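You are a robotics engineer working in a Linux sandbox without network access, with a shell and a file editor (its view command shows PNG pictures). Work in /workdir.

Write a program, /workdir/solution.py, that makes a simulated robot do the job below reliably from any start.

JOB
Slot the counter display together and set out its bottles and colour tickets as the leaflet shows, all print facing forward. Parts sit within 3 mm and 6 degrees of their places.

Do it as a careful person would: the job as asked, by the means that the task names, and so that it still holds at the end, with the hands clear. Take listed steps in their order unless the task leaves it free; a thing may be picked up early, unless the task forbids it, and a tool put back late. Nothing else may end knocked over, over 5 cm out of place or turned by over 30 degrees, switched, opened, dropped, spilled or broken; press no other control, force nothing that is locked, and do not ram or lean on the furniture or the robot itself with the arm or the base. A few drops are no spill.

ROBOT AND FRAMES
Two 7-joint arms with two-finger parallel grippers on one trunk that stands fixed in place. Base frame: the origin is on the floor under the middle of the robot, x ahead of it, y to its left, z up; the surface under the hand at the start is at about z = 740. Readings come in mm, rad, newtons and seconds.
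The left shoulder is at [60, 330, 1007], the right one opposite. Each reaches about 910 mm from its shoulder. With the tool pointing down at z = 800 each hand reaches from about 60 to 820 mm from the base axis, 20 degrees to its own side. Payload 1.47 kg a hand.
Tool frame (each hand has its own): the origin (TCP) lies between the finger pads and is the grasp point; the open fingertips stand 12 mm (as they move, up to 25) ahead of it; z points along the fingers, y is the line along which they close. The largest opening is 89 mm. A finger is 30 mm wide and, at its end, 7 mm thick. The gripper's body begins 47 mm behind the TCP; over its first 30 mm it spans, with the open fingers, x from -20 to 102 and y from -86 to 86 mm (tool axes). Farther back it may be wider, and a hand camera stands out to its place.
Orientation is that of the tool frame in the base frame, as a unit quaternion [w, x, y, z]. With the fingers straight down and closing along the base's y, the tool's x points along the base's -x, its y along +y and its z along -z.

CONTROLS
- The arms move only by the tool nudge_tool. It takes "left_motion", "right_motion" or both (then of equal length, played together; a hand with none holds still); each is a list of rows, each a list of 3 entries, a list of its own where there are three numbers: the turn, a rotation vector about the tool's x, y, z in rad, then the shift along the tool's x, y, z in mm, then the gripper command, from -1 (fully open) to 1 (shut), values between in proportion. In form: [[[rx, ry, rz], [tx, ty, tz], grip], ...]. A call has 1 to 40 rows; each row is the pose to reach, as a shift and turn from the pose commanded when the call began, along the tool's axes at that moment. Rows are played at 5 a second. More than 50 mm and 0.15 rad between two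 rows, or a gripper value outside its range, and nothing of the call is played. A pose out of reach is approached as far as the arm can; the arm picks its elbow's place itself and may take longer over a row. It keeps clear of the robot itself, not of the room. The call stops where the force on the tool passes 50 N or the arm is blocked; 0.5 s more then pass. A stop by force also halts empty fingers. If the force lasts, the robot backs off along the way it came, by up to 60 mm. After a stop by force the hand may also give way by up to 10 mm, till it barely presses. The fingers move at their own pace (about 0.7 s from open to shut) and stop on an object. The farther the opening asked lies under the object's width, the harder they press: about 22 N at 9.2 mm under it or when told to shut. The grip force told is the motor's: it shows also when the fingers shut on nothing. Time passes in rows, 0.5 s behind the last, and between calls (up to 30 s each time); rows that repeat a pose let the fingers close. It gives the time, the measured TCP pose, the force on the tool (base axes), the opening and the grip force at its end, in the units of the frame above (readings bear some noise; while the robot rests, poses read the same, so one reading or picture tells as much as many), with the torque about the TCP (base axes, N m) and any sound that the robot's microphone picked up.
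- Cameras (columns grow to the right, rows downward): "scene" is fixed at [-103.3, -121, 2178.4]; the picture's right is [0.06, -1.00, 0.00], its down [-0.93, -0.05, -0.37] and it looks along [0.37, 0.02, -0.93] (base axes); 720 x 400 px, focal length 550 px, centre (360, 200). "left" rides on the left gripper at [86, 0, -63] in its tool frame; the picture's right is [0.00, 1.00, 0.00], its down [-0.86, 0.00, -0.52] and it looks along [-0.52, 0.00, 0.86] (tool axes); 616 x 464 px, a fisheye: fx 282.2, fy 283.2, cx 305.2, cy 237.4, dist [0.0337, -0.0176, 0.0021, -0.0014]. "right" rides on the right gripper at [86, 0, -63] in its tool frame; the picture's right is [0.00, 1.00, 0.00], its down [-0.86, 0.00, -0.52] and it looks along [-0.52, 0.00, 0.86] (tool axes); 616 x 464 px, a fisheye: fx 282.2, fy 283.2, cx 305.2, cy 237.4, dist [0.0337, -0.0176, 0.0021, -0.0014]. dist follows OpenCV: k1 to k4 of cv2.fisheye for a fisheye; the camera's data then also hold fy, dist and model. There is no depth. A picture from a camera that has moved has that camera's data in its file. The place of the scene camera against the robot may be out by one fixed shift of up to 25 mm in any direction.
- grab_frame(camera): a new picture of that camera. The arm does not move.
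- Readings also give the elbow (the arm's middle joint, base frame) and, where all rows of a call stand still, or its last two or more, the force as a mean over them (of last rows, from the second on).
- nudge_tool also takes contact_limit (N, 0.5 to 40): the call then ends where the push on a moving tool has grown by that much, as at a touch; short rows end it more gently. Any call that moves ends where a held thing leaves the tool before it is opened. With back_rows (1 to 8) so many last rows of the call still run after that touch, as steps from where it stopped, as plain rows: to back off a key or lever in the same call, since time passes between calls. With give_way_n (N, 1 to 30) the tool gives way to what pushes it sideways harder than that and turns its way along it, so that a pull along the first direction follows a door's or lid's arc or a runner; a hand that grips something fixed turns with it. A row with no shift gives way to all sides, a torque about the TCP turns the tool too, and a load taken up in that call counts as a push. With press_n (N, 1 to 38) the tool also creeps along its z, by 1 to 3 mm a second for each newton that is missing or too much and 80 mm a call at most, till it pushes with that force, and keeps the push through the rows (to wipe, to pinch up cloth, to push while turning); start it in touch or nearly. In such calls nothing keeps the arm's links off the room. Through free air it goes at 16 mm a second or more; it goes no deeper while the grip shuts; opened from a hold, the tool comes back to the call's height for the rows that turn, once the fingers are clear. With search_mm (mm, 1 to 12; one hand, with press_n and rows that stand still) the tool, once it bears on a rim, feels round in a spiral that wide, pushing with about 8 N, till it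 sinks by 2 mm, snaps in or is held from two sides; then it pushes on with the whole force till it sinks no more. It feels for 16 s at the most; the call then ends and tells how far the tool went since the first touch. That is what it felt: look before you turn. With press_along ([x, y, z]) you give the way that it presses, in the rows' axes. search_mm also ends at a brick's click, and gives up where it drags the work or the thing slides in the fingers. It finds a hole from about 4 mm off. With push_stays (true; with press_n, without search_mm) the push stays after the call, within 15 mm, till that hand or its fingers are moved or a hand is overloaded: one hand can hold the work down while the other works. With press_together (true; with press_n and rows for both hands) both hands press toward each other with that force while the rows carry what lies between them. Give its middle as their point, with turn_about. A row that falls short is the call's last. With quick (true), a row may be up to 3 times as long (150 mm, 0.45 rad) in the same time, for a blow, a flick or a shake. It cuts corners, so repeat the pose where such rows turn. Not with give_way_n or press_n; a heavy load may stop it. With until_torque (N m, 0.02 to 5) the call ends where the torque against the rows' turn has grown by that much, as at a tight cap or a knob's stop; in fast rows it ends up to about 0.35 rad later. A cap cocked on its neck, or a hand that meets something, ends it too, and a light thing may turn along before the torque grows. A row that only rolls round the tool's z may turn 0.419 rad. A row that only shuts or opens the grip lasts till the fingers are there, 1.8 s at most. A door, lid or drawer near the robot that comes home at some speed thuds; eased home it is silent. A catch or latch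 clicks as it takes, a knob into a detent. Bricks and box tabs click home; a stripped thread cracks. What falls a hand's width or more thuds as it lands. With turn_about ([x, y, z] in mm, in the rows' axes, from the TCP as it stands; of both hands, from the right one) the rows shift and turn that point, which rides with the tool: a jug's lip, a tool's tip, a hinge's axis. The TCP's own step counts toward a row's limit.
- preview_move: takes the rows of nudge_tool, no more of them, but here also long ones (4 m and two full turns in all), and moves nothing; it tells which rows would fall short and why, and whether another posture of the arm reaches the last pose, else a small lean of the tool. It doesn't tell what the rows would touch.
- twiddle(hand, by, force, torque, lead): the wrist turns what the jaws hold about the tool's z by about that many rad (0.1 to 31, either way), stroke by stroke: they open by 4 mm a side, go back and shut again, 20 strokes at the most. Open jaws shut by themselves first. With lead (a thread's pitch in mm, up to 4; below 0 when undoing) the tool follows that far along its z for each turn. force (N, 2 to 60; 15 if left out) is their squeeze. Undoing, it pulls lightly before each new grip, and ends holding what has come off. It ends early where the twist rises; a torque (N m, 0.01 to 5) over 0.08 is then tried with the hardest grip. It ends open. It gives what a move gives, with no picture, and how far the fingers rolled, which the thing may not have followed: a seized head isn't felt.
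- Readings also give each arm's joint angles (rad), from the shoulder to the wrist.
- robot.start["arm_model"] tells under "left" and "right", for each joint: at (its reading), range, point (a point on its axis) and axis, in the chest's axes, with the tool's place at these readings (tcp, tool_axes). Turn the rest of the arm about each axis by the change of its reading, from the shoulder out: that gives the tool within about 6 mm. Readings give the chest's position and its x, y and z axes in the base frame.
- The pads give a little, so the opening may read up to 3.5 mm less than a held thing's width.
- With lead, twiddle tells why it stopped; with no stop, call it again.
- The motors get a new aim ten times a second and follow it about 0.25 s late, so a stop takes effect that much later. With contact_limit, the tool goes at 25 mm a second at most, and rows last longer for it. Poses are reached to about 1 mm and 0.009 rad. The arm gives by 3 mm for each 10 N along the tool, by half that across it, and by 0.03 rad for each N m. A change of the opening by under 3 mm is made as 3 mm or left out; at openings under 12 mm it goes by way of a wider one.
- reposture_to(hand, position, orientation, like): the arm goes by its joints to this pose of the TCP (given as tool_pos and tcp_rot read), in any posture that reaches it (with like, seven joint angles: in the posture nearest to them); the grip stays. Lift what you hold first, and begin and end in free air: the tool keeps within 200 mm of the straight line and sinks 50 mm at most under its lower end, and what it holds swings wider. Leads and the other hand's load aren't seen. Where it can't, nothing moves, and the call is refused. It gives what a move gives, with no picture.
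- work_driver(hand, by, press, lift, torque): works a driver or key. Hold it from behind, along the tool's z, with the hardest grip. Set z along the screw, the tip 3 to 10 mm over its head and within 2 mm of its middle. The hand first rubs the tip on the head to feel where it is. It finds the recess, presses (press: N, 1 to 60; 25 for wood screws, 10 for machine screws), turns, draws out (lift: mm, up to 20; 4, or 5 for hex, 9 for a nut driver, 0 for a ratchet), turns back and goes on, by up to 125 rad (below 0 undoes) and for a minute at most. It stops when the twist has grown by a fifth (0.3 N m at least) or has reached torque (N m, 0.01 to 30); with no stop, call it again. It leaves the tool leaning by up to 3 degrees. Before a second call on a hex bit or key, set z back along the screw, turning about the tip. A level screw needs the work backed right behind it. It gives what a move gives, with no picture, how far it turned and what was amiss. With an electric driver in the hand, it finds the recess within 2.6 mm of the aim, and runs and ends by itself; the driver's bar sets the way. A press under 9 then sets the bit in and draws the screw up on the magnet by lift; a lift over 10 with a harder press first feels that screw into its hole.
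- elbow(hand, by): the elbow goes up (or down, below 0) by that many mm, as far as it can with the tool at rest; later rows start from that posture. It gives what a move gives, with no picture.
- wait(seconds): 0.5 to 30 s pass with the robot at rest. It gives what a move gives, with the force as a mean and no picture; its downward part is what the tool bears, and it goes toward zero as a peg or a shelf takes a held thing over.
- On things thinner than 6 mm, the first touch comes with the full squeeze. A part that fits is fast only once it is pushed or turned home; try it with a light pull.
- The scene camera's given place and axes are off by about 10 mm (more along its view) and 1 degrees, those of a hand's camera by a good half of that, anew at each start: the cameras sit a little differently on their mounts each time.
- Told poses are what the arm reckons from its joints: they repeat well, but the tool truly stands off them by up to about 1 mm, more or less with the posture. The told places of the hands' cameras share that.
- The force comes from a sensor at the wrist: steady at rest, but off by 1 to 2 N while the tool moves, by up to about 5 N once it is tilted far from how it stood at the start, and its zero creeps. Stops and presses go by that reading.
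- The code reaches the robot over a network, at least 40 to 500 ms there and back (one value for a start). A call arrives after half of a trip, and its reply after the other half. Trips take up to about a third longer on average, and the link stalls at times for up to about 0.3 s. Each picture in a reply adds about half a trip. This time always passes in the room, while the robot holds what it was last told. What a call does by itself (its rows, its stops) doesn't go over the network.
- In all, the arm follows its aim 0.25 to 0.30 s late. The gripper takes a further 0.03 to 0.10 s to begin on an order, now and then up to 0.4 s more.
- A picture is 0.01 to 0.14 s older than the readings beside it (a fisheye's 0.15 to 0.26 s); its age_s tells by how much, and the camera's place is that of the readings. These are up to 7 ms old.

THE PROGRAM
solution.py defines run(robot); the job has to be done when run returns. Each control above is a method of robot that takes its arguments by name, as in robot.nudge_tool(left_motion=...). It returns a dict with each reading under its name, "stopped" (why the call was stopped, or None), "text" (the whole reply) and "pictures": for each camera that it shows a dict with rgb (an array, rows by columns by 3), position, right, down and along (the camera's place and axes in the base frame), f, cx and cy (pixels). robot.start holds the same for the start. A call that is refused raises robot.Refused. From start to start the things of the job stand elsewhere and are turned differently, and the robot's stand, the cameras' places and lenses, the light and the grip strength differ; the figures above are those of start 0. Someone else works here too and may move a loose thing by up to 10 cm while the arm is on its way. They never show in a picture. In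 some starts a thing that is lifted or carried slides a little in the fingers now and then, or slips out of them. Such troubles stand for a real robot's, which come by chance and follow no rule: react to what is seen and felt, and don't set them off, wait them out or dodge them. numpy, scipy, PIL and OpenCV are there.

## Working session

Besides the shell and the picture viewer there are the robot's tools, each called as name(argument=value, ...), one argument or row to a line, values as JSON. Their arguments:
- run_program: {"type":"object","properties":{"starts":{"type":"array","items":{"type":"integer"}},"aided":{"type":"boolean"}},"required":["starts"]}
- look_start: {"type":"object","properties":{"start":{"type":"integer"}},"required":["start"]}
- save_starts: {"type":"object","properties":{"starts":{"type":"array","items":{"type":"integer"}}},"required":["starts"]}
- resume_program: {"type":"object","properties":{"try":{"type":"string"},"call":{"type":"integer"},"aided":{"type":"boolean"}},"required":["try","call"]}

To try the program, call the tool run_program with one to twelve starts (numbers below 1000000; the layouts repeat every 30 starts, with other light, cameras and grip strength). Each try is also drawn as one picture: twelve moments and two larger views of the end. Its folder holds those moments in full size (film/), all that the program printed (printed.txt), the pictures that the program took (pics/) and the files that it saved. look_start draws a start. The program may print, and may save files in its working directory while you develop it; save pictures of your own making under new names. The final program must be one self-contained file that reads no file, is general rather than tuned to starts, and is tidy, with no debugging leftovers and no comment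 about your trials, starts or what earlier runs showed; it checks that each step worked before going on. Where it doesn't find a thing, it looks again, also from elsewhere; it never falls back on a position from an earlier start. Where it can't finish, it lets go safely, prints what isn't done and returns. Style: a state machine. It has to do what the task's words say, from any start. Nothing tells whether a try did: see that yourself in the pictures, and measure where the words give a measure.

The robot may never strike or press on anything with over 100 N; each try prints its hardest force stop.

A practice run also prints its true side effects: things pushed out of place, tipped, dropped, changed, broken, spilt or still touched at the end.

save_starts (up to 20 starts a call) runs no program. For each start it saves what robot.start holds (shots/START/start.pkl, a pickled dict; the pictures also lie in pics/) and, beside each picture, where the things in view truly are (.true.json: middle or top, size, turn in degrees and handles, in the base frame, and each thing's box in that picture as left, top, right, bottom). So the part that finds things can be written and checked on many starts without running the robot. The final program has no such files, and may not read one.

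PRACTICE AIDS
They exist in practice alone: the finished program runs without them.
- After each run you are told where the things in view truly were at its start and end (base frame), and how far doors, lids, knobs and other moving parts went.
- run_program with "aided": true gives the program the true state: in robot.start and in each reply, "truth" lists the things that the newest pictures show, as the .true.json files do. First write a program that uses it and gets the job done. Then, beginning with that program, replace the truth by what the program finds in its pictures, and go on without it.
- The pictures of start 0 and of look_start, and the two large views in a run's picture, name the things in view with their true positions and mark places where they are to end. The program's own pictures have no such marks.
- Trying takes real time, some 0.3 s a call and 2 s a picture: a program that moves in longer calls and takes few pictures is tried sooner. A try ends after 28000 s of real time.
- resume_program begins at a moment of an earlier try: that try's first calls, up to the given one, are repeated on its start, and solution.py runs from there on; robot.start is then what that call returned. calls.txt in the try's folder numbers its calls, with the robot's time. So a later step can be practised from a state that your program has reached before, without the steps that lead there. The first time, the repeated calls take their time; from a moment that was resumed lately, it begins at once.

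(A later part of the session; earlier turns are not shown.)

```bash
cd /workdir; cat src/d_plan.py; cat src/dev.py; cat src/build.py src/resume.py
```

```text
# ---------------------------------------------------------------- places and grasps

class Place:
    """Where a thing goes: its seat in the base's frame, and the things that take it there.

    stages are the heights over the seat at which it has to find its way into something, each with
    the direction in which it can miss: 'x', 'y' or 'xy'. entries are the points of the two side
    panels that it meets first.
    """

    def __init__(self, thing, seat, stages, takers=(), entry=None, final=True):
        self.thing, self.seat, self.stages, self.takers, self.entry, self.final = thing, seat, stages, takers, entry, final
        self.depth, self.tries = stages[0][0] if stages else 0, 0 if final else 1

    def goal(self, base):
        """The seat as the takers stand now."""
        nominal = base.pose @ self.seat
        if self.entry:
            left, right = (carried(inverse(nominal) @ panel.pose, self.entry) for panel in self.takers)
            middle = (left + right) / 2
            yaw = np.degrees(np.arctan2(right[0] - left[0], left[1] - right[1]))
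            return nominal @ shift(middle[0], middle[1], middle[2] - self.depth) @ turn('z', yaw)
        if self.takers and self.takers[0].kind == 'tier':
            pockets = carried(self.takers[0].pose, [(0, y, 12 - POCKET_DEPTH) for y in COLUMNS])
            nominal[:3, 3] = pockets[np.linalg.norm(pockets - nominal[:3, 3], axis=1).argmin()]
        return nominal

    def misfit(self, base):
        """How far the thing is from its seat, in mm and in degrees."""
        off = inverse(base.pose @ self.seat) @ self.thing.pose
        period = 360 / len(spins(self.thing))
        twist = abs((heading(off) + period / 2) % period - period / 2) if period > 90 else 0
        axis = np.array([(0, 0, 0), (0, 0, self.thing.shape.height / 2)])
        return np.linalg.norm(carried(off, axis) - axis, axis=1).min(), max(twist, np.degrees(np.arccos(min(1, off[2, 2]))))

    def is_filled(self, base):
        distance, angle = self.misfit(base)
        return distance < 2.8 and angle < 5.5


class Grasp:
    """A way to move a thing: the arm, the tool's pose on the thing, and the poses at both ends."""

    def __init__(self, arm, grip, width, opening, tilt, spin):
        self.arm, self.grip, self.width, self.opening, self.tilt, self.spin = arm, grip, width, opening, tilt, spin
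        self.cost = np.inf

    def taking(self, thing):
        return thing.pose @ self.grip @ turn('x', self.tilt)

    def giving(self, goal):
        return goal @ turn('z', self.spin) @ self.grip


def pinch(point, yaw, lean, width):
    """The tool's pose with the pads on the vertical through point, their lowest corner level with it."""
    pose = attitude(yaw, lean)
    along = -np.clip(lean, -45, 45) / 5
    corner = min((pose[:3, :3] @ [x - along, 0, 0])[2] for x in (-15, 15))
    return frame(np.array(point, float) - [0, 0, corner]) @ pose @ shift(-along, 0, -tip_length(width))


def hold_cost(thing, grip, width):
    """How badly the pads hold a plate: little of it between them, or its weight far to one side."""
    pads = np.array([(x, 0, tip_length(width) - z) for x in around(12, 6) for z in np.arange(3, 38, 6)])
    touching = carried(grip, pads)
    touching = touching[inside(touching, thing.shape.boxes)]
    if len(touching) < 9 or clearance(placed(grip, hand_boxes(width)[8:]), thing.shape.boxes) < 4:
        return np.inf
    lever = np.linalg.norm((touching.mean(0) - thing.shape.middle)[:2])
    return (len(pads) / len(touching) - 1) + (lever / 40) ** 2


def grips(thing):
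    """Yields (cost, tool's pose on the thing, width there, opening to come and go with)."""
    height, leans = thing.shape.height, (0, 10, -10, 20, -20, 30, -30, 40, 50, 60, 72, 85)
    if thing.kind in ('panel', 'strip'):
        if thing.kind == 'panel':
            width, yaws, points = 6, (0, 180), [(x, 0, z) for x in (-2, 10, 22) for z in (46, 58)]
        else:
            bites = {32: (26, 22), 44: (32, 25), 160: (40, 55, 28)}[round(height)]
            width, yaws, points = 4, (90, 270), [(0, y, height - bite) for y in around(75, 15) for bite in bites]
        for point, yaw, lean in itertools.product(points, yaws, leans):
            grip = pinch(point, yaw, lean, width)
            yield hold_cost(thing, grip, width) + (lean / 30) ** 2, grip, width, width + (22 if height > 150 else 14)
    elif thing.kind == 'tier':
        inner = np.sqrt(POCKET_RADIUS[thing.colour] ** 2 - 15 ** 2)
        for side, y, yaw in itertools.product((-1, 1), COLUMNS, (90, 270)):
            yield (y / 50) ** 2, pinch((side * (25 + inner) / 2, y, 12.8 - POCKET_DEPTH), yaw, 0, 25 - inner), 25 - inner, 33 - inner
    elif thing.kind == 'ticket':
        for x, (yaw, lean) in itertools.product((-3, -8), ((0, -8), (0, -14), (0, -22), (180, 30), (180, 40))):
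            yield (lean / 25) ** 2 + (x / 8) ** 2, pinch((x, 0, TICKET_DEPTH + 3), yaw, lean, 34), 34, 42
    elif not thing.lies():
        for yaw, lean in itertools.product(range(0, 360, 15), (0, 12, -12, 22, -22, 32, 42, 52)):
            grip = pinch((0, 0, height - CAP_HEIGHT), yaw, lean, 2 * CAP_RADIUS)
            yield ((lean - 12) / 30) ** 2, grip, 2 * CAP_RADIUS, 2 * CAP_RADIUS + 16
    else:
        up = np.degrees(np.arctan2(thing.pose[2, 1], thing.pose[2, 0]))
        for share, (yaw, sign), lean in itertools.product((.55, .65), ((0, 1), (180, -1)), (45, 55, 65, 73, 80, 88)):
            past = (11 - 15 * np.cos(np.radians(lean))) / np.sin(np.radians(lean))
            grip = shift(0, 0, share * height) @ attitude(up + yaw, sign * lean) @ shift(0, 0, past - tip_length(thing.diameter))
            yield (lean / 60) ** 2 + 1 - share, grip, thing.diameter, thing.diameter + 18


def spins(thing):
    """Turns about its own upright that leave a thing looking the same."""
    return {'bottle': range(0, 360, 15), 'tier': (0, 180)}.get(thing.kind, (0,))


def perch(arm, pose, height, obstacles, opening, gap):
    """A pose about height over another, a little to the front if need be, with room all round; or None."""
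    for back, more in ((0, 0), (18, 0), (0, 25), (18, 25), (0, 60), (0, 110)):
        there = arm.eased(shift(-back, 0, height + more) @ pose)
        if arm.strain(there) < np.inf and arm.gap(there, obstacles, opening) >= gap:
            return there
    return None


def plan_grasps(arms, thing, goal, depth, obstacles, count):
    """The least awkward grasps that are in reach and have room, both at the thing and at its goal."""
    known = {}

    def remembered(function, arm, pose, *more):
        key = function, arm, pose.round(1).tobytes(), more
        if key not in known:
            known[key] = function(arm, pose, *more)
        return known[key]

    def reach(arm, pose, lift):
        return max(arm.strain(pose), arm.strain(raised(pose, lift))) + (max(0, -arm.side * pose[1, 3]) / 130) ** 2

    def tightness(arm, pose, opening):
        around_it = joined(obstacles, *[grown(other.boxes(other.rest), 30) for other in arms if other is not arm])
        gap = min(clearance(arm.boxes(raised(pose, height), opening), around_it) for height in (0, 16, 34))
        return np.inf if gap < -2.5 or not arm.strain(arm.eased(raised(pose, 50))) < np.inf else (max(0, 7 - gap) / 2) ** 2

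    options, tilts = [], {'strip': (0, 2, -2, 4, -4), 'tier': (0, 3, -3, 6, -6, 10, -10)}.get(thing.kind, (0,))
    for (cost, grip, width, opening), arm in itertools.product([g for g in grips(thing) if g[0] < np.inf], arms):
        take, tilt = min((reach(arm, Grasp(arm, grip, width, opening, tilt, 0).taking(thing), 14) / 2 + abs(tilt) / 2, tilt) for tilt in tilts)
        for spin in spins(thing) if take < np.inf else ():
            grasp = Grasp(arm, grip, width, opening, tilt, spin)
            swing = abs(wrapped(heading(grasp.giving(goal)) - heading(grasp.taking(thing))))
            options.append((cost + take + remembered(reach, arm, grasp.giving(goal), depth + 18) + swing / 150, grasp))
    best = []
    for cost, grasp in sorted(options, key=lambda option: option[0]):
        if cost == np.inf or len(best) >= count and cost >= best[count - 1].cost:
            break
        cost += remembered(tightness, grasp.arm, grasp.giving(goal), grasp.width + 5)
        cost += remembered(tightness, grasp.arm, grasp.taking(thing), grasp.opening) if cost < np.inf else 0
        if cost < np.inf:
            grasp.cost = cost
            best = sorted(best + [grasp], key=lambda grasp: grasp.cost)
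    return best[:count]


def viewpoints(arm, focus, azimuth, slope, distance, roll=None):
    """Tool poses whose camera sees the focus, best first: looking along azimuth, slope degrees down."""
    wish = carried(turn('z', azimuth) @ turn('y', slope), (1, 0, 0))
    roll, leeway, options = (arm.posture(arm.pose)[3], 150, []) if roll is None else (roll, 12, [])
    for yaw, lean in itertools.product(range(0, 360, 15), (-48, -36, -24, -12, 0, 15, 30, 45, 60)):
        pose = attitude(yaw, lean)
        for aside, dip in itertools.product((0, -22, 22), (-15, 3)):
            ray = carried(pose @ turn('y', dip) @ turn('x', aside), (0, 0, 1))
            off = np.degrees(np.arccos(min(1, ray @ wish)))
            for scale in (1, 1.25, 1.55, 1.95) if off < 42 else ():
                there = frame(focus - ray * distance * scale - pose[:3, :3] @ CAMERA_PLACE) @ pose
                options.append(((off / 14) ** 2 + (aside / 30) ** 2 + .4 * (dip > 0) + 4 * (scale - 1), there))
    costs, poses = map(np.array, zip(*options))
    costs += 2.5 * arm.strain(poses) + abs(arm.posture(poses)[3] - roll) / leeway
    return poses[costs.argsort()[:np.isfinite(costs).sum()]]


import pickle, time
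class Dev:
    def __init__(s):
        s.f=None; s.n=0; s.clock=0; s.calls=0; s.truth=[]; s.k=0; s.t0=time.time(); s.job=None; s.save=True; s.snaps={}
    def note(s,*a):
        if s.f is None: s.f=open('log.txt','w'); s.c=open('calls.log','w')
        print(f'{s.clock:4.0f} #{s.calls}',*[str(x).replace('np.float64','') for x in a],file=s.f,flush=True)
    def call(s,control,args,r):
        s.calls+=1; s.clock=r.get('clock',s.clock)
        if s.f is None: s.note('begin')
        if r.get('truth') is not None and control=='grab_frame': s.truth=r['truth'] if not isinstance(r['truth'],dict) else r['truth'].get('things',[])
        if control=='grab_frame':
            s.n+=1; s.last_pic=r['pictures'][args['camera']]
            return
        h=args.get('hand') or ('left' if 'left_motion' in args else 'right')
        if control!='wait': print(s.calls,s.clock,control,h,len(args.get(h+'_motion',[])),args.get('contact_limit'),r[h+'_tool_pos'],r[h+'_joint angles'],r[h+'_elbow'],'F',r[h+'_wrist_force'],r[h+'_ft_torque'],r[h+'_opening'],r['stopped'],file=s.c,flush=True)
        if r['stopped'] and 'as much as was asked' not in r['stopped']: s.note('STOP',r['stopped'][:100])
        for line in r['text'].split('\n'):
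            if 'sound' in line or 'thud' in line or 'click' in line: s.note('SOUND',line)
    def state(s,job,state):
        s.job=job
        if s.save and job.room is not None: s.snapshot(job,state)
        if state.__name__ in('approach','search','recover','back_off','survey','review','stop','put_back'): s.note('==',state.__name__,job.place.thing.name if job.place else '','real',round(time.time()-s.t0))
    def snapshot(s,job,state):
        p,g=job.place,job.grasp
        d=dict(state=state.__name__,n=s.n,k=s.k,calls=s.calls,things={t.name:{k:v for k,v in vars(t).items() if k!='shape'} for t in [job.base,*job.things]},tries=[q.tries for q in job.places],
               arms=[dict({k:v for k,v in vars(a).items() if k not in('link','camera','load','model','chest','shoulder')},load=a.load and a.load.name,camera=vars(a.camera)) for a in job.arms],
               place=None if p is None else job.places.index(p) if p in job.places else dict(vars(p),thing=p.thing.name,takers=()),
               grasp=g and dict(vars(g),arm=g.arm.name),job={k:v for k,v in vars(job).items() if isinstance(v,(int,float,bool,np.ndarray))})
        s.snaps[s.calls]=d
        with open('states.pkl','ab') as f: pickle.dump(d,f)
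    def restore(s,job,d):
        by={t.name:t for t in [job.base,*job.things]}
        for n,v in d['things'].items(): vars(by[n]).update(v)
        for q,n in zip(job.places,d['tries']): q.tries=n
        for a,v in zip(job.arms,d['arms']):
            v=dict(v); vars(a.camera).update(v.pop('camera')); v.pop('rest',0); v['load']=by.get(v['load']); vars(a).update(v)
        p=d['place']
        if isinstance(p,int): job.place=job.places[p]
        elif p: job.place=Place(by[p['thing']],p['seat'],p['stages'],final=False); vars(job.place).update(dict(p,thing=by[p['thing']]))
        if d['grasp']: job.grasp=Grasp.__new__(Grasp); vars(job.grasp).update(dict(d['grasp'],arm=getattr(job,d['grasp']['arm'])))
        vars(job).update(d['job']); job.room=d['job'].get('room',job.base.pose); s.calls=d['calls']; return getattr(job,d['state'])
    def views(s,views):
        for k,v in enumerate(views): v.index=s.n-len(views)+k+1
    def true(s,thing):
        key={'panel':'panel','bottle':thing.name.split()[0]+' dummy','tier':thing.colour,'ticket':'ticket'}.get(thing.kind) or thing.name.split()[-1 if 'rail' in thing.name else 0]
        c=carried(thing.pose,(0,0,thing.shape.height/2)); T=[t for t in s.truth if key in t['name']]
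        if not T: return ''
        t=min(T,key=lambda t:np.linalg.norm(c-t['centre'])); return f"err {(c-t['centre']).round(1)} tilt {t['tilt']}"
    def where(s,job,thing):
        if thing.pose is None: return 'None'
        k=inverse(job.base.pose)@thing.pose
        return f"{k[:3,3].round(1)} r{np.degrees(unscrew(k)[3:]).round(1)} {s.true(thing)}"
    def found(s,job,thing,shares): s.note('found',thing.name,[float(x) for x in shares],s.where(job,thing))
    def dump(s,job,tag,views,things,extra=None):
        if not s.save: return
        s.k+=1
        d=dict(views=[dict(index=v.index,told=v.told,mount=v.camera.mount,balance=v.camera.balance,error=v.error,robot=v.robot_boxes,hand='left' if v.camera is job.left.camera else 'right') for v in views],
               poses={t.name:t.pose for t in [job.base,*job.things]},things=[t.name for t in things],extra=extra,reading={k:v for k,v in job.link.reading.items() if k not in('pictures','truth','text')})
        pickle.dump(d,open(f'f{s.k:03d}_{tag}.pkl','wb'))
    def calibrated(s,job,share,close,wide):
        s.note('cal',round(share,2),len(close),len(wide),job.base.pose[:3,3].round(2),(unscrew(job.base.pose)[3:]*1e3).round(1),*[(unscrew(a.camera.mount)*[1,1,1,1e3,1e3,1e3]).round(1) for a in job.arms],'view err',np.array([unscrew(v.error)*[1,1,1,1e3,1e3,1e3] for v in close+wide]).std(0).round(2))
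        s.dump(job,'survey',close+wide,[job.base]+[t for t in job.things if t.pose is not None])
    def fitted(s,job,tag,views,things,share,before):
        t=things[0]; s.dump(job,tag,views,things,before)
        d=unscrew(inverse(before)@t.pose)
        s.note(f'f{s.k}',tag,len(views),round(share,2),'moved',d[:3].round(1),np.degrees(d[3:]).round(1),s.where(job,t) if tag!='held' else s.true(t),*[f'{o.name[0]}:{np.degrees(unscrew(o.pose)[3]):.1f}' for o in things[1:] if o.kind=='panel'])
    def plan(s,job,g,goal,grasps):
        t=job.place.thing; s.note('plan',t.name,grasps.index(g),round(g.cost,1),g.arm.name,g.grip[:3,3].round(),round(heading(g.taking(t))),round(heading(g.giving(goal))),'lean',round(apart(attitude(heading(g.grip)),g.grip)[1]),g.tilt)
    def review(s,job,views):
        s.dump(job,'review',views,[t for t in job.things if t.pose is not None]); out=[]
        for t in job.things:
            if t.pose is not None:
                p=t.pose; h,c=fit(views,{t:LOOSE/2},job.solids,(4,2.5,2))[t]; out.append(f"{t.name}:{h/max(c,1):.2f}/{c}/{job.place_of(t).misfit(job.base)[0]:.1f}"); t.pose=p
        s.note(f'review f{s.k}',*out)
    def lowered(s,job,height,offset,met):
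        arm=job.grasp.arm; d=unscrew(inverse(job.target)@job.place.thing.pose)
        if met or height<0: s.note('  low',round(height,1),offset.round(1),'MET' if met else '',job.stand().round(1),(d[3:]*1e3).round())
    def finish(s,job):
        s.note('END',[t.name for t in job.things if not t.done],'troubles',job.troubles,'pics',s.n,'real',round(time.time()-s.t0))
DEV=Dev(); np.set_printoptions(suppress=True,linewidth=250)
RESUME=None
def resumed(robot):
    import base64,zlib
    d=pickle.loads(zlib.decompress(base64.b64decode(RESUME)))
    robot.start.setdefault('arm_model',d['arm_model']); robot.start['pictures']={h:{'rgb':np.random.randint(150,170,(40,40,3))} for h in('left','right')}
    job=Job(robot); first=DEV.restore(job,d); return job,first
import sys,glob,os
D=os.path.dirname(os.path.abspath(__file__))
def source(dev=True):
    parts=[open(f).read() for f in sorted(glob.glob(D+'/[a-z]_*.py'))]
    if dev: return ''.join(parts)+open(D+'/dev.py').read()
    return ''.join(l for l in ''.join(parts).splitlines(True) if not l.rstrip().endswith('#DEV'))
if __name__=='__main__':
    s=source('final' not in sys.argv); compile(s,'s','exec'); open(D+'/../solution.py','w').write(s); print(s.count('\n'),'lines')
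"""python src/resume.py RUNDIR [CALL [extra.py]] : list states, or write a solution that resumes at that call"""
import sys,pickle,zlib,base64,os
sys.path.insert(0,os.path.dirname(__file__)); import build
def states(run):
    out=[]
    with open(run+'/states.pkl','rb') as f:
        while True:
            try: out.append(pickle.load(f))
            except EOFError: return out
if __name__=='__main__':
    S=states(sys.argv[1])
    if len(sys.argv)==2:
        print(' '.join(f"{d['calls']}:{d['state']}"+(f"[{d['place'] if isinstance(d['place'],int) else 'tmp'}]" if d['state']=='approach' else '') for d in S)); sys.exit()
    d=[d for d in S if d['calls']==int(sys.argv[2])][0]; print(d['state'])
    d['arm_model']=pickle.load(open('/workdir/shots/0/start.pkl','rb'))['arm_model']
    s=build.source(True)+f"RESUME={base64.b64encode(zlib.compress(pickle.dumps(d)))!r}\ndef run(robot):\n    job,first=resumed(robot); job.run(first)\n"
    if len(sys.argv)>3: s+=open(sys.argv[3]).read()
    open('/workdir/solution.py','w').write(s)
```

```bash
cd /workdir; sed -n 1,360p src/e_job.py
```

```text
# ---------------------------------------------------------------- the job

# How far off a thing may be before it is fitted: shifts and turns in its own frame.
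FIXED = np.array([.01, .01, .01, 1e-5, 1e-5, 1e-5])
FIRM = np.array([.8, .8, .8, .01, .01, .01])
LOOSE = np.array([4, 4, 4, .04, .04, .04])
RESTING = {'panel': (4, 1.5, .7, .04, .004, .01), 'strip': (1, 4, .7, .003, .04, .006),
           'tier': (5, 5, 1, .01, .005, .04), 'bottle': (5, 5, 1, .006, .006, .001),
           'ticket': (.6, 4, .6, .01, .06, .03), 'lying': (1, 5, 5, .1, .02, .001)}
SEATED = {'panel': (.5, .4, .4, .025, .002, .005), 'tier': (.6, 1.5, .6, .003, .01, .004)}
SLIDING = np.array([3, .5, 4, .006, .05, .005])
MOST_TRIES, MOST_TROUBLES, SEAT_PLAY, PLAIN = 9, 60, 3.3, .68


def probes(ways):
    """Offsets (x, y) to try when a thing does not go in."""
    steps = [(0, 0)]
    for size in (1, 2, 3.2) if ways == 'x' else (.7, 1.4, 2.1):
        steps += [(s * size, 0) for s in (1, -1) if 'x' in ways] + [(0, s * size) for s in (1, -1) if 'y' in ways]
        steps += [(s * size * .8, t * size * .8) for s in (1, -1) for t in (1, -1) if ways == 'xy' and size < 1]
    return np.array(steps)


class Job:
    """The state machine: each state is a method that returns the next state."""

    def __init__(self, robot):
        self.link = Link(robot)
        self.left, self.right = self.arms = Arm(self.link, 'left'), Arm(self.link, 'right')
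        self.base, self.room = Thing('base', 'base', base_shape(), 'white'), None
        self.things, self.places = [], []
        self.place, self.grasp, self.origin, self.target = None, None, None, None
        self.troubles, self.reviews, self.variant = 0, 0, 0
        panels = [self.add(Thing(f'{name} side panel', 'panel', panel_shape(), 'teal'), (PANEL_X, y, -12), [(12, 'xy')])
                  for name, y in (('left', SIDE), ('right', -SIDE))]
        for name, height, colour, x, top, notch in (
                ('middle rail', 32, 'green', -20.5, 46, 30), ('rear rail', 32, 'green', 39.5, 82, 66),
                ('front sign', 44, 'pink', -70, 46, 30), ('header sign', 160, 'pink', 66.5, 142, 111.8)):
            self.add(Thing(name, 'strip', strip_shape(height, colour), colour), (PANEL_X + x, 0, notch - 28),
                     [(top - notch + 16, 'y'), (top - notch, 'x')], panels, (x, 0, top))
        self.sign, self.header = self.things[-2:]
        tiers = {colour: self.add(Thing(f'{colour} tier', 'tier', tier_shape(colour), colour), (PANEL_X + x, 0, step - 12),
                                  [(18, 'xy')], panels, (x, 0, step + 18))
                 for colour, x, step in (('cream', -37.5, 46), ('gold', 22.5, 82))}
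        for size, radius, height, tier, x, z in (('tall', 18.5, 127, 'gold', 22.5, 82), ('small', 16, 104, 'cream', -37.5, 46)):
            for colour, y in zip(ORDER, COLUMNS):
                self.add(Thing(f'{size} {colour} bottle', 'bottle', bottle_shape(radius, height, colour), colour, 2 * radius),
                         (PANEL_X + x, y, z - POCKET_DEPTH), [(POCKET_DEPTH, 'xy')], [tiers[tier]])
        for colour, y in zip(ORDER, COLUMNS):
            self.add(Thing(f'{colour} ticket', 'ticket', ticket_shape(colour), colour), (TICKET_X, y, -TICKET_DEPTH),
                     [(TICKET_DEPTH, 'x')])

    def add(self, thing, seat, *more):
        self.things.append(thing)
        self.places.append(Place(thing, shift(*seat), *more))
        return thing

    def run(self, state):
        while state:
            DEV.state(self, state)  #DEV
            try:
                state = state()
            except Trouble as trouble:
                DEV.note('TROUBLE', trouble)  #DEV
                self.troubles += 1
                state = self.recover if self.troubles < MOST_TROUBLES else self.stop

    # ---- the room

    def other(self, arm):
        return self.right if arm is self.left else self.left

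    def place_of(self, thing):
        return self.places[self.things.index(thing)]

    def missing(self):
        """What has to be looked for; pale things come last, since glare makes others look like them."""
        things = [thing for thing in self.things if thing.pose is None and not thing.given_up]
        return sorted(things, key=lambda thing: thing.colour in ('white', 'cream'))

    def solids(self, *but):
        """The things of the kit that are known, and their holders."""
        things = [thing.boxes() for thing in [self.base, *self.things] if thing.pose is not None and thing not in but]
        return joined(*things, placed(self.room, HOLDERS))

    def obstacles(self, *but):
        """What a hand must keep clear of; where a missing thing may be counts as filled."""
        if self.room is None:
            return blocks((150, 1200, -900, 900, 700, 1010), (-900, 1200, -900, -520, 0, 1600))
        room, missing = [MAT, TABLE, WALL, LEAFLET, CLOTH], self.missing()
        if any(thing.kind in ('bottle', 'panel') or thing.last_place is not None for thing in missing):
            room.append(blocks((-247, 450, -678, 680, TABLE_Z, 125)))
        if self.header in missing:
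            room.append(blocks((-40, 130, 140, 440, TABLE_Z, 145)))
        return joined(self.solids(*but, *[arm.load for arm in self.arms]), placed(self.room, joined(*room)))

    def body(self, arm):
        return joined(arm.boxes(), *([arm.load.boxes()] if arm.load else []))

    def surroundings(self, arm, margin=20):
        return joined(self.obstacles(), grown(self.body(self.other(arm)), margin))

    def make_room(self, arm, poses):
        """Sends the other hand home if it is near one of the poses. Returns whether it is out of their way."""
        def gap():
            return min(clearance(arm.boxes(pose), self.other(arm).boxes(), 70) for pose in poses)

        if gap() < 70:
            self.go_home(self.other(arm))
        return gap() > 15

    def travel(self, arm, goal, opening=None):
        """Takes a hand to a pose, sending the other one home if it is in the way. Returns whether there was a way."""
        if arm.gap(goal, self.other(arm).boxes(), opening) > 20 and arm.go(goal, self.surroundings(arm), opening):
            return True
        self.go_home(self.other(arm))
        return arm.gap(goal, self.other(arm).boxes(), opening) > 12 and arm.go(goal, self.surroundings(arm, 10), opening)

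    def go_home(self, arm):
        """Takes an empty hand to its rest if there is a way, if need be after the other hand."""
        def went(arm):
            return not arm.load and (apart(arm.pose, arm.rest)[0] < 10 or arm.go(arm.rest, self.surroundings(arm, 5)))

        return went(arm) or not arm.load and went(self.other(arm)) and went(arm)

    # ---- looking

    def snap(self, *arms):
        self.link.call('wait', seconds=.5)
        robot = joined(*[arm.boxes() for arm in self.arms])
        views = [View(self.link.call('grab_frame', camera=arm.name)['pictures'][arm.name], arm.camera, robot) for arm in arms]
        DEV.views(views)  #DEV
        return views

    def look(self, arm, focus, azimuth, slope, distance, roll=None, screens=joined()):
        """A picture of the focus from about the wished direction, in a list that is empty if there is no way there."""
        obstacles, screens, tried = self.surroundings(arm), joined(screens, self.other(arm).boxes()[12:]), 0
        for pose in viewpoints(arm, focus, azimuth, slope, distance, roll)[:600]:
            if not hidden(carried(pose, CAMERA_PLACE), np.array([focus]), screens)[0] and arm.gap(pose, obstacles) >= 22:
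                if arm.go(pose, obstacles):
                    return self.snap(arm)
                tried += 1
                if tried > 5:
                    break
        return []

    def tour(self, arm, sights):
        """Pictures of points of the work place, each given with its direction and distance."""
        self.go_home(self.other(arm))
        return [view for point, *how in sights for view in self.look(arm, carried(self.room, point), *how)]

    def look_round(self, point, distance):
        """Pictures of a point from above and from several sides, by the hands that are near enough."""
        arms = sorted(self.arms, key=lambda arm: np.linalg.norm(arm.shoulder - point))
        arms, local = arms[:1 + (np.linalg.norm(arms[1].shoulder - point) < 900)], carried(inverse(self.room), point)
        sights = [[(0, 82), (45, 50), (-45, 50)], [(0, 55), (-50, 45)]]
        return [view for arm, ways in list(zip(arms, sights))[::-1]
                for view in self.tour(arm, [(local, arm.bearing(point) + arm.side * aside, slope, distance) for aside, slope in ways])]

    def floored(self, points):
        """Points of the work place, each put on whatever is there to lie on."""
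        points = points * [1, 1, 0] + [0, 0, TABLE_Z]
        for boxes, height in ((MAT, MAT_Z), (self.base.shape.boxes, 0)):
            points[inside(points * [1, 1, 0] + boxes[0, 0] * [0, 0, 1], grown(boxes, 12)), 2] = height
        return points

    def ground(self, xs, ys):
        """Points of a grid over the work place, but not behind the leaflet."""
        points = self.floored(lattice(np.eye(4), xs, ys)[:, :3, 3])
        return points[(points[:, 0] < 200) | (points[:, 1] > -140)]

    def grounded(self, thing):
        """The thing's pose, set on the ground if it is nearly there."""
        middle = carried(inverse(self.room), thing.middle())
        above = middle[2] - self.floored(middle[None])[0, 2] - (thing.diameter / 2 if thing.lies() else thing.shape.middle[2])
        return raised(thing.pose, -above * (abs(above) < 10))

    def scattered(self, thing, views, step, attitudes):
        """Poses all over the table in which the thing would show its colour."""
        points = self.ground(np.arange(-245, 300, step), np.arange(-670, 560, step))
        middle = carried(attitudes[0], thing.shape.middle)
        points = points[tinted(views, thing.colour, carried(self.room, points + [0, 0, middle[2]]))]
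        poses = np.tile(np.array(attitudes)[:, None], (1, len(points), 1, 1))
        poses[..., :3, 3] += points
        return self.room @ poses.reshape(-1, 4, 4)

    def guesses(self, thing, views, fallen):
        """Yields sets of poses that the thing may have, with their coarseness; fallen adds the lying ones."""
        if thing.kind == 'bottle':
            yield self.scattered(thing, views, 4, [np.eye(4)]), 3.5
            if fallen:
                lying = shift(0, 0, thing.diameter / 2) @ turn('y', 90) @ shift(0, 0, -thing.shape.height / 2)
                yield self.scattered(thing, views, 6, [turn('z', yaw) @ lying for yaw in range(0, 180, 12)]), 5
        elif thing.kind == 'tier':
            yield self.scattered(thing, views, 7, [turn('z', yaw) for yaw in range(-90, 90, 4)]), 6
        else:
            holders, xs, ys, attitudes = {
                'panel': (PANEL_HOLDERS, around(30, 3), [0], [turn('x', lean) for lean in (-4, -2, 0, 2, 4)]),
                'strip': (STRIP_HOLDERS, [0], around(36, 3), [turn('y', lean) for lean in (-5, -3, -1.5, 0, 1.5, 3, 5)]),
                'ticket': (TICKET_HOLDERS, [0], around(8, 2), [turn('y', lean) for lean in (-6, 0, 6)])}[thing.kind]
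            taken = [other.pose[:3, 3] for other in self.things if other.pose is not None and other.kind == thing.kind]
            for holder in (self.room @ holder for holder in holders):
                if not any((abs(carried(inverse(holder), foot)) < (max(xs) + 8, max(ys) + 8, 8)).all() for foot in taken):
                    yield lattice(holder, xs, ys, attitudes), 2
        place = self.place_of(thing)
        if place.tries and all(taker.done for taker in place.takers):
            yield np.array([raised(place.goal(self.base), height) for height in range(0, round(place.depth) + 4, 2)]), 2

    def best_fit(self, thing, views, options, anchors=None):
        """Fits the thing from each option (seed, doubt, pivot), and leaves it at the best.

        The first option is favoured, and so is its attitude. Returns the share of the outline that was found.
        """
        results, start = [], {other: other.pose for other in anchors or {}}
        for seed, doubt, pivot in options:
            for other, pose in {**start, thing: seed}.items():
                other.pose = pose
            doubts = {**(anchors or {}), thing: np.array(doubt)}
            hits, count = fit(views, doubts, self.solids, pivots={thing: pivot})[thing]
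            twist = 90 - abs(90 - apart(thing.pose, options[0][0])[1])
            score = hits - .4 * count - (5 + .03 * count) * bool(results) - (twist / 3) ** 2
            if not results or share_of(hits, count) > results[0][1] + .04:
                results.append((score, share_of(hits, count), {other: other.pose for other in doubts}))
        _, share, poses = max(results, key=lambda result: result[0])
        for other, pose in poses.items():
            other.pose = pose
        return share

    def confirm(self, thing, views):
        """Measures again a thing that should be about where it was. Returns the share of its outline found."""
        doubt = np.array(RESTING['lying' if thing.lies() else thing.kind], float)
        if abs(carried(inverse(self.room), thing.pose[:3, 3])[2] - MAT_Z) > 10 and thing.kind != 'bottle':
            doubt = np.maximum(doubt, FIRM)
        seeds = [thing.pose]
        if thing.kind in ('panel', 'strip'):
            leans = [thing.pose @ turn('x' if thing.kind == 'panel' else 'y', lean) for lean in around(8, .5)]
            seeds += likeliest(views, thing, np.array(leans), 2, self.solids(thing), 1)
        share = self.best_fit(thing, views, [(seed, doubt, seed) for seed in seeds])
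        if thing.kind in ('tier', 'bottle'):
            seeds = [self.grounded(thing)]
            if thing.kind == 'tier' or thing.lies():
                length, middle = np.eye(3)[2 if thing.lies() else 1], frame(thing.middle())
                for spin in (0, 180) if thing.lies() else (0,):
                    slides = [middle @ turn('z', spin) @ inverse(middle) @ seeds[0] @ frame(length * step) for step in around(36, 2)]
                    seeds += likeliest(views, thing, np.array(slides), 2, self.solids(thing), 2)
            share = self.best_fit(thing, views, [(seed, doubt, seed) for seed in seeds])
        return share

    def locate(self, thing, views, enough, fallen):
        """Searches the views for a thing whose place is not known; enough is the share of outline needed."""
        found, others = [(0, None)], self.solids(thing)
        for poses, depth in self.guesses(thing, views, fallen):
            seeds = likeliest(views, thing, poses, depth, others, 20 if depth > 2 else 1)
            for seed in [seed for seed in seeds if clearance(placed(seed, thing.shape.core), others) > -5][:4]:
                if max(share for share, _ in found) < .78:
                    thing.pose = seed
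                    found.append((self.confirm(thing, views), thing.pose))
                    thing.pose = None
            if max(share for share, _ in found) > PLAIN:
                break
        share, pose = max(found, key=lambda result: result[0])
        if share > enough:
            thing.pose = pose
            thing.vouched = thing.last_place is not None and np.linalg.norm(thing.middle() - thing.last_place) < 4
        DEV.found(self, thing, [round(f[0], 2) for f in found[1:]]) if fallen or share > enough else 0  #DEV

    def locate_missing(self, views, enough):
        """Takes first what is plainly there, so that it cannot be mistaken for the rest."""
        for thing in self.missing():
            self.locate(thing, views, PLAIN, False)
        for thing in self.missing():
            self.locate(thing, views, enough, True)

    def recheck(self, things, views):
        """Marks as missing the things that the views should show where they were last seen, and do not."""
        for thing in things:
            if thing.pose is not None and not thing.vouched:
                pose = thing.pose
                hits, count = fit(views, {thing: LOOSE / 2}, self.solids, (4, 2.5, 2))[thing]
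                thing.pose = pose
                if count > 30 and hits < .25 * count:
                    DEV.note('NOTE gone', thing.name, round(hits), count)  #DEV
                    thing.lose()

    def anchors(self):
        """The base and the things that take the present one, set back into their seats: they tie the views to the display."""
        for taker in self.place.takers:
            seat = self.place_of(taker).goal(self.base)
            off = inverse(seat) @ taker.pose
            taker.pose = seat @ (turn('x', np.degrees(off[2, 1])) if taker.kind == 'panel' else shift(0, off[1, 3], 0))
        return {self.base: FIXED, **{taker: np.array(SEATED[taker.kind]) for taker in self.place.takers}}

    def read_marks(self, views):
        """Gives each colour the column that the base marks with it."""
        marks = carried(self.base.pose, [[(MARK_X, y + along, 0) for along in around(12, 4)] for y in COLUMNS])
        seen = {colour: np.zeros(len(COLUMNS)) for colour in ORDER}
        for view, colour in itertools.product(views, ORDER):
            match = view.match(colour) * (view.rgb.mean(2) if colour == 'white' else 1)
            seen[colour] += (sample(match, view.project(marks)) * view.shows(view.project(marks))).mean(1)
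        order = max(itertools.permutations(ORDER), key=lambda order: sum(seen[colour][k] for k, colour in enumerate(order)) + (order == ORDER))
        DEV.note('marks' if order == ORDER else 'NOTE marks', order, {colour: seen[colour].round(1) for colour in ORDER})  #DEV
        for place in self.places:
            if place.thing.kind in ('bottle', 'ticket'):
                place.seat[1, 3] = COLUMNS[order.index(place.thing.colour)]

    # ---- states: getting ready

    def raise_arms(self):
        for arm in self.arms:
            arm.asked_opening = 30
            self.link.call('elbow', hand=arm.name, by=300)
            arm.play(line(arm.pose, raised(arm.pose, max(0, arm.rest[2, 3] - arm.pose[2, 3])), 20))
        for arm in self.arms:
            arm.straighten(arm.rest)
        return self.find_base

    def spot_base(self, view, near, span, step):
        """The base's pose by one view alone, within span of a pose; None if it is not plainly seen."""
        poses = lattice(near, around(span, step), around(span, step), [turn('z', .55 * step * k) for k in range(-2, 3)])
        found = [(PLAIN, None)]
        for seed in likeliest([view], self.base, poses, .9 * step, joined(), 3):
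            if step > 5:
                seed = self.spot_base(view, seed, 24, 4)
            if seed is not None:
                self.base.pose, doubts = seed, {self.base: np.array([15, 15, 6, .004, .004, .08])}
                found.append((share_of(*fit([view], doubts, lambda thing: joined(), (8, 5, 3, 2))[self.base]), self.base.pose))
        DEV.note('base', step, [round(r[0], 2) for r in found[1:]]) if step > 5 else 0  #DEV
        return max(found, key=lambda result: result[0])[1]

    def find_base(self):
        self.room = None
        for arm in self.arms:
            arm.camera.mount = np.eye(4)
        sights = [(self.left, 580, 50), (self.right, 580, 50), (self.left, 480, 150), (self.right, 680, -100)]
        for arm, x, y in np.roll(sights, -self.troubles, 0):
            focus = np.array([x, y, 766.])
            for view in self.look(arm, focus, arm.bearing(focus), 62, 420):
                self.room = self.base.pose = self.spot_base(view, frame(focus), 250, 10)
            if self.room is not None:
                return self.survey
            self.go_home(arm)
        print('the base was not found')
        return self.stop

    def survey(self):
        """Calibrates both cameras on the base, and finds every part."""
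        close, wide = [], []
        for arm, sights in ((self.left, [((-160, 0, 0), -20, 52, 260), ((-60, 290, 0), 0, 52, 320), ((0, 290, 0), -30, 78, 340)]),
                            (self.right, [((-140, -60, 0), 30, 55, 280), ((20, -200, 50), 50, 45, 300),
                                          ((-90, -280, 20), 10, 80, 340), ((-40, -460, 0), -10, 68, 340)])):
            bearing = arm.bearing(self.room[:3, 3])
            close += self.tour(arm, [((0, 0, 0), bearing, slope, distance, 180 - arm.side * roll) for slope, distance, roll in
                                     ((72, 270, -90), (55, 260, -10), (80, 300, 70), (55, 250, 130))])
            wide += self.tour(arm, sights)
        spotted = [self.spot_base(view, self.room, 32, 4) for view in close]
        self.base.pose = screw(np.median([unscrew(pose) for pose in spotted + [self.room] if pose is not None], axis=0))
        doubts = {self.base: np.array([8, 8, 5, .002, .002, .02])}
        fit(close + wide, doubts, lambda thing: joined(), (14, 9, 6, 4), mounts=True)
```

```bash
cd /workdir; sed -n 360,700p src/e_job.py
```

```text
        fit(close + wide, doubts, lambda thing: joined(), (14, 9, 6, 4), mounts=True)
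        if share_of(*fit(close + wide, doubts, lambda thing: joined(), (3, 2), mounts=True)[self.base]) < .75:
            raise Trouble('the cameras do not agree on the base')
        self.room = self.base.pose
        self.locate_missing(wide, .55)
        share = share_of(*fit(close + wide, doubts, self.solids, (2.5, 2), mounts=True)[self.base])  #DEV
        fit(close + wide, doubts, self.solids, (2.5, 2), mounts=True)
        self.room = self.base.pose
        DEV.calibrated(self, share, close, wide)  #DEV
        self.read_marks(close)
        return self.choose

    def search(self):
        """Looks for what is missing: where it was last, and then from further places each time."""
        right = [((-90, -280, 20), 10, 78, 340), ((-60, -520, 0), -20, 75, 300), ((-40, -480, 0), -30, 50, 300)]
        left = [((-90, 280, 0), 0, 75, 340), ((40, 300, 0), -10, 58, 320), ((-120, 40, 0), -30, 62, 300)]
        far = [((200, 250, 0), -10, 60, 300), ((180, 0, 0), -30, 62, 320), ((60, 480, 0), 20, 65, 320)]
        middle = [((-120, -60, 0), 30, 62, 300), ((150, -150, 0), 20, 65, 320), ((0, 0, 0), 40, 70, 320)]
        rounds, first, views = [(self.right, right), (self.right, middle), (self.left, left), (self.left, far)], self.missing()[0], []
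        if first.kind in ('strip', 'tier'):
            rounds = rounds[2:] + rounds[1::-1]
        if first.last_place is not None:
            arm = min(self.arms, key=lambda arm: np.linalg.norm(arm.shoulder - first.last_place))
            point, bearing = carried(inverse(self.room), first.last_place) * [1, 1, 0], arm.bearing(first.last_place)
            rounds.insert(0, (arm, [(point, bearing + 25, 75, 300), (point, bearing - 25, 50, 280)]))
        for (arm, sights), enough in zip(rounds * 2, (.55, .5, .5, .5, .45, .42, .42)):
            if self.missing():
                new = self.tour(arm, sights)
                self.recheck(self.things, new)
                views = views[-3:] * (enough < .5) + new
                self.locate_missing(views, enough)
        for thing in self.missing():
            print(f'the {thing.name} was not found')
            thing.given_up = True
        return self.choose

    # ---- states: one thing

    def choose(self):
        """Takes up the next step of the leaflet, or what has to come before it."""
        if self.missing():
            return self.search
        for place in self.places:
            if place.thing.pose is not None and place.tries and not place.thing.done:
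                place.thing.done = place.is_filled(self.base)
        todo = [place for place in self.places if not place.thing.done and not place.thing.given_up
                and all(taker.done for taker in place.takers)]
        if not todo:
            return self.review
        alike = [place for place in todo if place.takers == todo[0].takers and place.thing.kind == 'bottle']
        place = min(alike, key=lambda place: (place.tries // 3, place.thing.lies()), default=todo[0])
        place.tries += 1
        if place.tries > MOST_TRIES:
            place.thing.given_up = True
            return self.choose
        if place.thing is self.sign and self.header.pose is not None and clearance(self.sign.boxes(), self.header.boxes(), 60) < 60:
            self.place = Place(self.header, inverse(self.base.pose) @ self.room @ STRIP_HOLDERS[0], [(10, 'x')], final=False)
        elif place.thing.kind == 'bottle' and place.thing.lies():
            self.place = self.standing_room(place.thing)
        else:
            self.place = place
        self.variant = (place.tries - 1) // 2
        return self.approach

    def standing_room(self, bottle):
        """The free spot where a lying bottle is easiest to stand up."""
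        others, solids = self.obstacles(bottle), self.solids(bottle)
        spots = [self.room @ shift(*point) for point in self.ground(np.arange(-190, 150, 45), np.arange(-400, 401, 45)) if point[2] == MAT_Z]
        spots = [spot for spot in spots if clearance(placed(spot, bottle.shape.boxes), solids, 45) >= 45]
        spots.sort(key=lambda spot: np.linalg.norm(spot[:3, 3] - bottle.middle()))
        plans = [(grasp.cost, spot) for spot in spots[:25] for grasp in plan_grasps(self.arms, bottle, spot, 0, others, 1)]
        if not plans:
            raise Trouble(f'there is no way to stand the {bottle.name} up')
        return Place(bottle, inverse(self.base.pose) @ min(plans, key=lambda plan: plan[0])[1], [], final=False)

    def approach(self):
        """Brings a hand over the thing, and makes sure that it and its neighbours are still there."""
        thing, goal = self.place.thing, self.place.goal(self.base)
        grasps = plan_grasps(self.arms, thing, goal, self.place.depth, self.obstacles(thing), 6 + 3 * self.variant)
        for grasp in grasps[3 * self.variant:] + grasps[:3 * self.variant]:
            arm = grasp.arm
            hover = perch(arm, grasp.taking(thing), 50, self.obstacles(), grasp.opening, 10)
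            if hover is not None and self.make_room(arm, [grasp.taking(thing), grasp.giving(goal)]):
                DEV.plan(self, grasp, goal, grasps)  #DEV
                if self.travel(arm, hover, grasp.opening):
                    break
        else:
            raise Trouble(f'there is no way to grasp the {thing.name}')
        self.grasp, views, before = grasp, self.snap(arm), thing.pose
        share = self.confirm(thing, views)
        DEV.fitted(self, 'hover', views, [thing], share, before)  #DEV
        if share < .35:
            thing.pose = before
            if not thing.vouched:
                thing.lose()
        self.recheck([other for other in self.things if other is not thing and not other.done and other.pose is not None
                      and np.linalg.norm(other.middle() - hover[:3, 3]) < 260], views)
        if self.missing() or apart(thing.pose, before)[0] > 8 or self.place.final and self.place.is_filled(self.base):
            return self.choose
        return self.take

    def take(self):
        thing, grasp, arm = self.place.thing, self.grasp, self.grasp.arm
        pose, thing.vouched = grasp.taking(thing), False
        if arm.feel(arm.eased(raised(pose, 32)), 4, 5) or arm.feel(raised(pose, 12), 3, 4) or arm.feel(pose, 3, 3):
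            return self.back_off
        arm.set_fingers(0, pose)
        DEV.note('closed', arm.read('opening'), grasp.width, arm.read('wrist_force'))  #DEV
        if abs(arm.read('opening') - grasp.width + 1) > 3.5:
            return self.back_off
        self.origin, others = thing.pose, self.solids(thing)
        lift = next((height for height in range(14, 70, 6) if clearance(placed(raised(thing.pose, height), thing.shape.boxes), others) > 3), 14)
        arm.load, arm.grip, arm.width = thing, grasp.grip, arm.read('opening')
        if arm.feel(raised(pose, lift), 10, 4) and arm.feel(raised(pose, lift), 18, 2):
            arm.feel(pose, 3, 2)
            arm.load = None
            return self.back_off
        return self.carry

    def back_off(self):
        """Leaves a thing that could not be taken, to look at it afresh."""
        DEV.note('NOTE back off', self.place.thing.name)  #DEV
        self.grasp.arm.set_fingers(self.grasp.opening)
        self.rise(self.grasp.arm)
        self.place.thing.lose()
        return self.choose

    def rise(self, arm):
        """Feels a hand's way up into free air."""
        arm.sag = 0
        for _ in range(6):
            if arm.gap(arm.pose, self.obstacles()) > 8 or arm.feel(arm.eased(raised(arm.aim, 18)), 10, 4):
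                break

    def carry(self):
        """Brings the thing over its place, if possible so high that it may slide in the fingers on the way."""
        arm, place = self.grasp.arm, self.place
        self.target = place.goal(self.base) @ turn('z', self.grasp.spin)
        for arm.sag in (SAG, SAG / 2, 0):
            hover = perch(arm, self.target @ arm.grip, place.depth + 18 + arm.sag, self.obstacles(), None, 9)
            if hover is not None and self.travel(arm, hover):
                return self.align
        raise Trouble(f'there is no way to the place of the {place.thing.name}')

    def measure_held(self, views):
        """Fits the thing in the fingers, where it may have slid, together with its takers."""
        arm, thing = self.grasp.arm, self.place.thing
        pads, wide = arm.pose @ shift(0, 0, tip_length(arm.width) - 10), min(self.place.tries, 2)
        slides = [shift(0, 0, -drop) @ pads @ shift(x, 0, 0) @ turn('y', angle) @ inverse(pads) @ thing.pose
                  for x in around(4 * wide, 4) for drop in range(-4 * wide, 37, 4) for angle in around(9 * wide, 3)]
        seeds = likeliest(views, thing, np.array(slides), 3, self.solids(thing), 2)
        before = thing.pose  #DEV
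        share = self.best_fit(thing, views, [(thing.pose, FIRM, thing.pose)] + [(seed, SLIDING, pads) for seed in seeds], self.anchors())
        DEV.fitted(self, 'held', views, [thing, self.base, *self.place.takers], share, before)  #DEV
        return share

    def align(self):
        """The free hand looks at the thing and its place, from other sides at each try."""
        arm, place, thing, watcher = self.grasp.arm, self.place, self.place.thing, self.other(self.grasp.arm)
        focus, small = carried(self.target, (0, 0, place.depth + 22)), thing.kind in ('bottle', 'ticket')
        azimuths = [(-40,) if small else (-72, -20), (-60, -5), (-85, -35)][(place.tries - 1) % 3]
        distance = {'panel': 240, 'bottle': 240, 'ticket': 180}.get(thing.kind, 280)
        views = [view for azimuth in azimuths for view in self.look(watcher, focus, azimuth * watcher.side, 36, distance, screens=self.solids(thing))]
        views += self.snap(arm) if thing.kind not in ('panel', 'strip') or not views else []
        if self.measure_held(views) < .35:
            thing.pose = arm.pose @ inverse(arm.grip)
            if place.tries % 3 == 1:
                raise Trouble(f'the {thing.name} is not seen in the fingers')
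        arm.grip, arm.sag = inverse(thing.pose) @ arm.pose, 0
        self.target = place.goal(self.base) @ turn('z', self.grasp.spin)
        seated = self.target @ arm.grip
        if place.final and (arm.strain(seated) == np.inf or clearance(arm.boxes(seated), self.obstacles()) < -4):
            return self.put_back
        return self.insert

    def stand(self):
        """Where the held thing's foot is from its seat."""
        return self.place.thing.pose[:3, 3] - self.target[:3, 3]

    def lower(self, offset, height, force, step):
        """Steers the held thing's foot to a point over its seat. Returns whether it met something."""
        arm = self.grasp.arm
        axes = (self.target @ arm.grip)[:3, :3]
        lever = axes @ arm.asked_axes.T @ (arm.pose - self.place.thing.pose)[:3, 3]
        met = arm.feel(frame(self.target[:3, 3] + [*offset, height] + lever, axes), force, step)
        DEV.lowered(self, height, offset, met)  #DEV
        return met

    def wriggle(self, offset):
        """Finds the way on for a thing that has caught on an edge. Returns the offset that lets it pass."""
        caught = self.stand()[2]
        ways = min(self.place.stages, key=lambda stage: abs(stage[0] - caught))[1]
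        for probe in probes(ways):
            there = offset + probe
            if probe.any() and ways == 'x':
                self.lower(self.stand()[:2], caught - .7, 6, 1)
                self.lower(there, caught - .7, 4, .4)
                there = np.array([self.stand()[0], offset[1]])
            elif probe.any():
                self.lower(self.stand()[:2], caught + 1.8, 5, 2)
                self.lower(there, caught + 1.2, 5, 2)
            if not self.lower(there, caught - 3.5, 2.5 if probe.any() else 4, .9) or self.stand()[2] < max(SEAT_PLAY, caught - 2):
                return there
        raise Trouble(f'the {self.place.thing.name} does not go in')

    def insert(self):
        """Feels the thing down into its seat."""
        arm, place, offset = self.grasp.arm, self.place, np.zeros(2)
        if arm.feel(arm.eased(raised(self.target @ arm.grip, place.depth + 14)), 3, 4):
            raise Trouble(f'the {place.thing.name} met something over its place')
        arm.settle(raised(self.target @ arm.grip, place.depth + 9))
        marks = [(place.depth + 5, 2)]
        for height, _ in [*place.stages, (0, '')]:
            marks += [(height + 2, 2.5), (height - 2.5, .9)]
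        for height, step in marks:
            while height < self.stand()[2] - .5 and self.lower(offset, height, 2.5, step):
                if self.stand()[2] < SEAT_PLAY or not place.stages:
                    return self.release
                offset = self.wriggle(offset)
        if not self.lower(offset, -9, 2.5, .9):
            raise Trouble(f'nothing bears the {place.thing.name}')
        return self.release

    def release(self):
        """Lets go; a long thing could have turned in the fingers, so a picture has to show both its ends down."""
        arm, place, thing = self.grasp.arm, self.place, self.place.thing
        if place.entry:
            aside = carried(inverse(self.base.pose @ place.seat), thing.pose[:3, 3])[1]
            if abs(aside) > 1:
                arm.feel(shift(*self.base.pose[:3, 1] * -aside) @ arm.aim, 3, 1)
        if thing.kind in ('panel', 'strip', 'tier') and self.measure_held(self.snap(self.other(arm))) > .45:
            ends = thing.shape.points[thing.shape.points[:, 2] < 13]
            if (carried(inverse(self.target) @ thing.pose, ends) - ends)[:, 2].max() > 5:
                arm.grip = inverse(thing.pose) @ arm.pose
                raise Trouble(f'the {thing.name} is not down in its seat')
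        thing.pose, others, here = self.target, self.obstacles(), arm.aim
        room = [(min(1.5, clearance(arm.boxes(shift(-back, 0, 0) @ here, arm.width + more), others)) - back / 9, more, back)
                for more in (5.5, 8) + (11,) * (thing.kind != 'tier') for back in (0, 1.5)]
        _, more, back = max(room)
        arm.load, here = None, shift(-back, 0, 0) @ here
        arm.set_fingers(arm.width + more, here)
        return self.withdraw

    def withdraw(self):
        arm = self.grasp.arm
        here = arm.aim
        arm.feel(raised(here, 16), 6, 4)
        hover = perch(arm, here, 45, self.obstacles(), None, 10)
        if hover is None or arm.feel(arm.eased(raised(here, 34)), 6, 5) or arm.feel(hover, 6, 5):
            self.rise(arm)
        return self.inspect

    def inspect(self):
        """Checks that the thing stays where it belongs."""
        place, thing, views = self.place, self.place.thing, self.snap(*self.arms)
        heights = np.array([raised(self.target, height) for height in np.arange(0, place.depth + 4, 3)])
        seeds = likeliest(views, thing, heights, 2.5, self.solids(thing), 1)
        options = [(self.target, SEATED.get(thing.kind, FIRM), self.target)] + [(seed, LOOSE, seed) for seed in seeds]
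        share = self.best_fit(thing, views, options, self.anchors()) if place.final else self.confirm(thing, views)
        DEV.fitted(self, 'inspect', views, [thing, self.base, *place.takers], share, self.target)  #DEV
        DEV.note('misfit', *np.round(place.misfit(self.base), 2))  #DEV
        if share < .35:
            thing.lose()
        for arm in self.arms:
            arm.snags = []
        return self.choose

    # ---- states: trouble and the end

    def recover(self):
        """Gets the hands into free air, and goes on from what is then in them."""
        if self.room is None or self.place is None:
            return self.raise_arms
        for arm in self.arms:
            if arm.load and not arm.holds():
                arm.load.lose()
                arm.load = None
                arm.set_fingers(arm.width + 8)
            self.rise(arm)
        if self.grasp and self.grasp.arm.load:
            if self.place.tries % 3 == 0 and self.place.final:
                return self.put_back
            self.place.tries += 1
            return self.carry if self.place.tries <= MOST_TRIES else self.stop
        for arm in self.arms:
            self.go_home(arm)
        return self.choose

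    def put_back(self):
        """Returns a thing that will not go in to where it came from, to be grasped anew."""
        thing = self.place.thing
        stages = {'bottle': [], 'tier': [], 'panel': [(10, 'y')]}.get(thing.kind, [(10, 'x')])
        self.place, self.grasp.spin = Place(thing, inverse(self.base.pose) @ self.origin, stages, final=False), 0
        return self.carry

    def review(self):
        """Looks the whole display over, and once more takes up what is not as it should be."""
        self.reviews += 1
        views = self.tour(self.left, [((-20, 20, 60), -25, 40, 300)]) + self.tour(self.right, [((-20, -20, 60), 25, 40, 300)])
        DEV.review(self, views)  #DEV
        self.recheck(self.things, views)
        if self.reviews > 1 or all(thing.done for thing in self.things):
            return self.stop
        for place in self.places:
            place.thing.given_up, place.tries = False, min(place.tries, MOST_TRIES - 3)
        return self.choose

    def stop(self):
        """Sets down what is still held, takes the hands away and tells how the job stands."""
        for arm in self.arms:
            try:
                if arm.load:
                    arm.feel(raised(arm.pose, -150), 3, 4)
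                    arm.load = None
                    arm.set_fingers(arm.width + 10)
                    self.rise(arm)
                self.go_home(arm)
            except Trouble as trouble:
                print(f'trouble: {trouble}')
        undone = [thing.name for thing in self.things if not thing.done]
        print('not done: ' + ', '.join(undone) if undone else 'the display is complete')
        DEV.finish(self)  #DEV
        return None


def run(robot):
    job = Job(robot)
    job.run(job.raise_arms)
```

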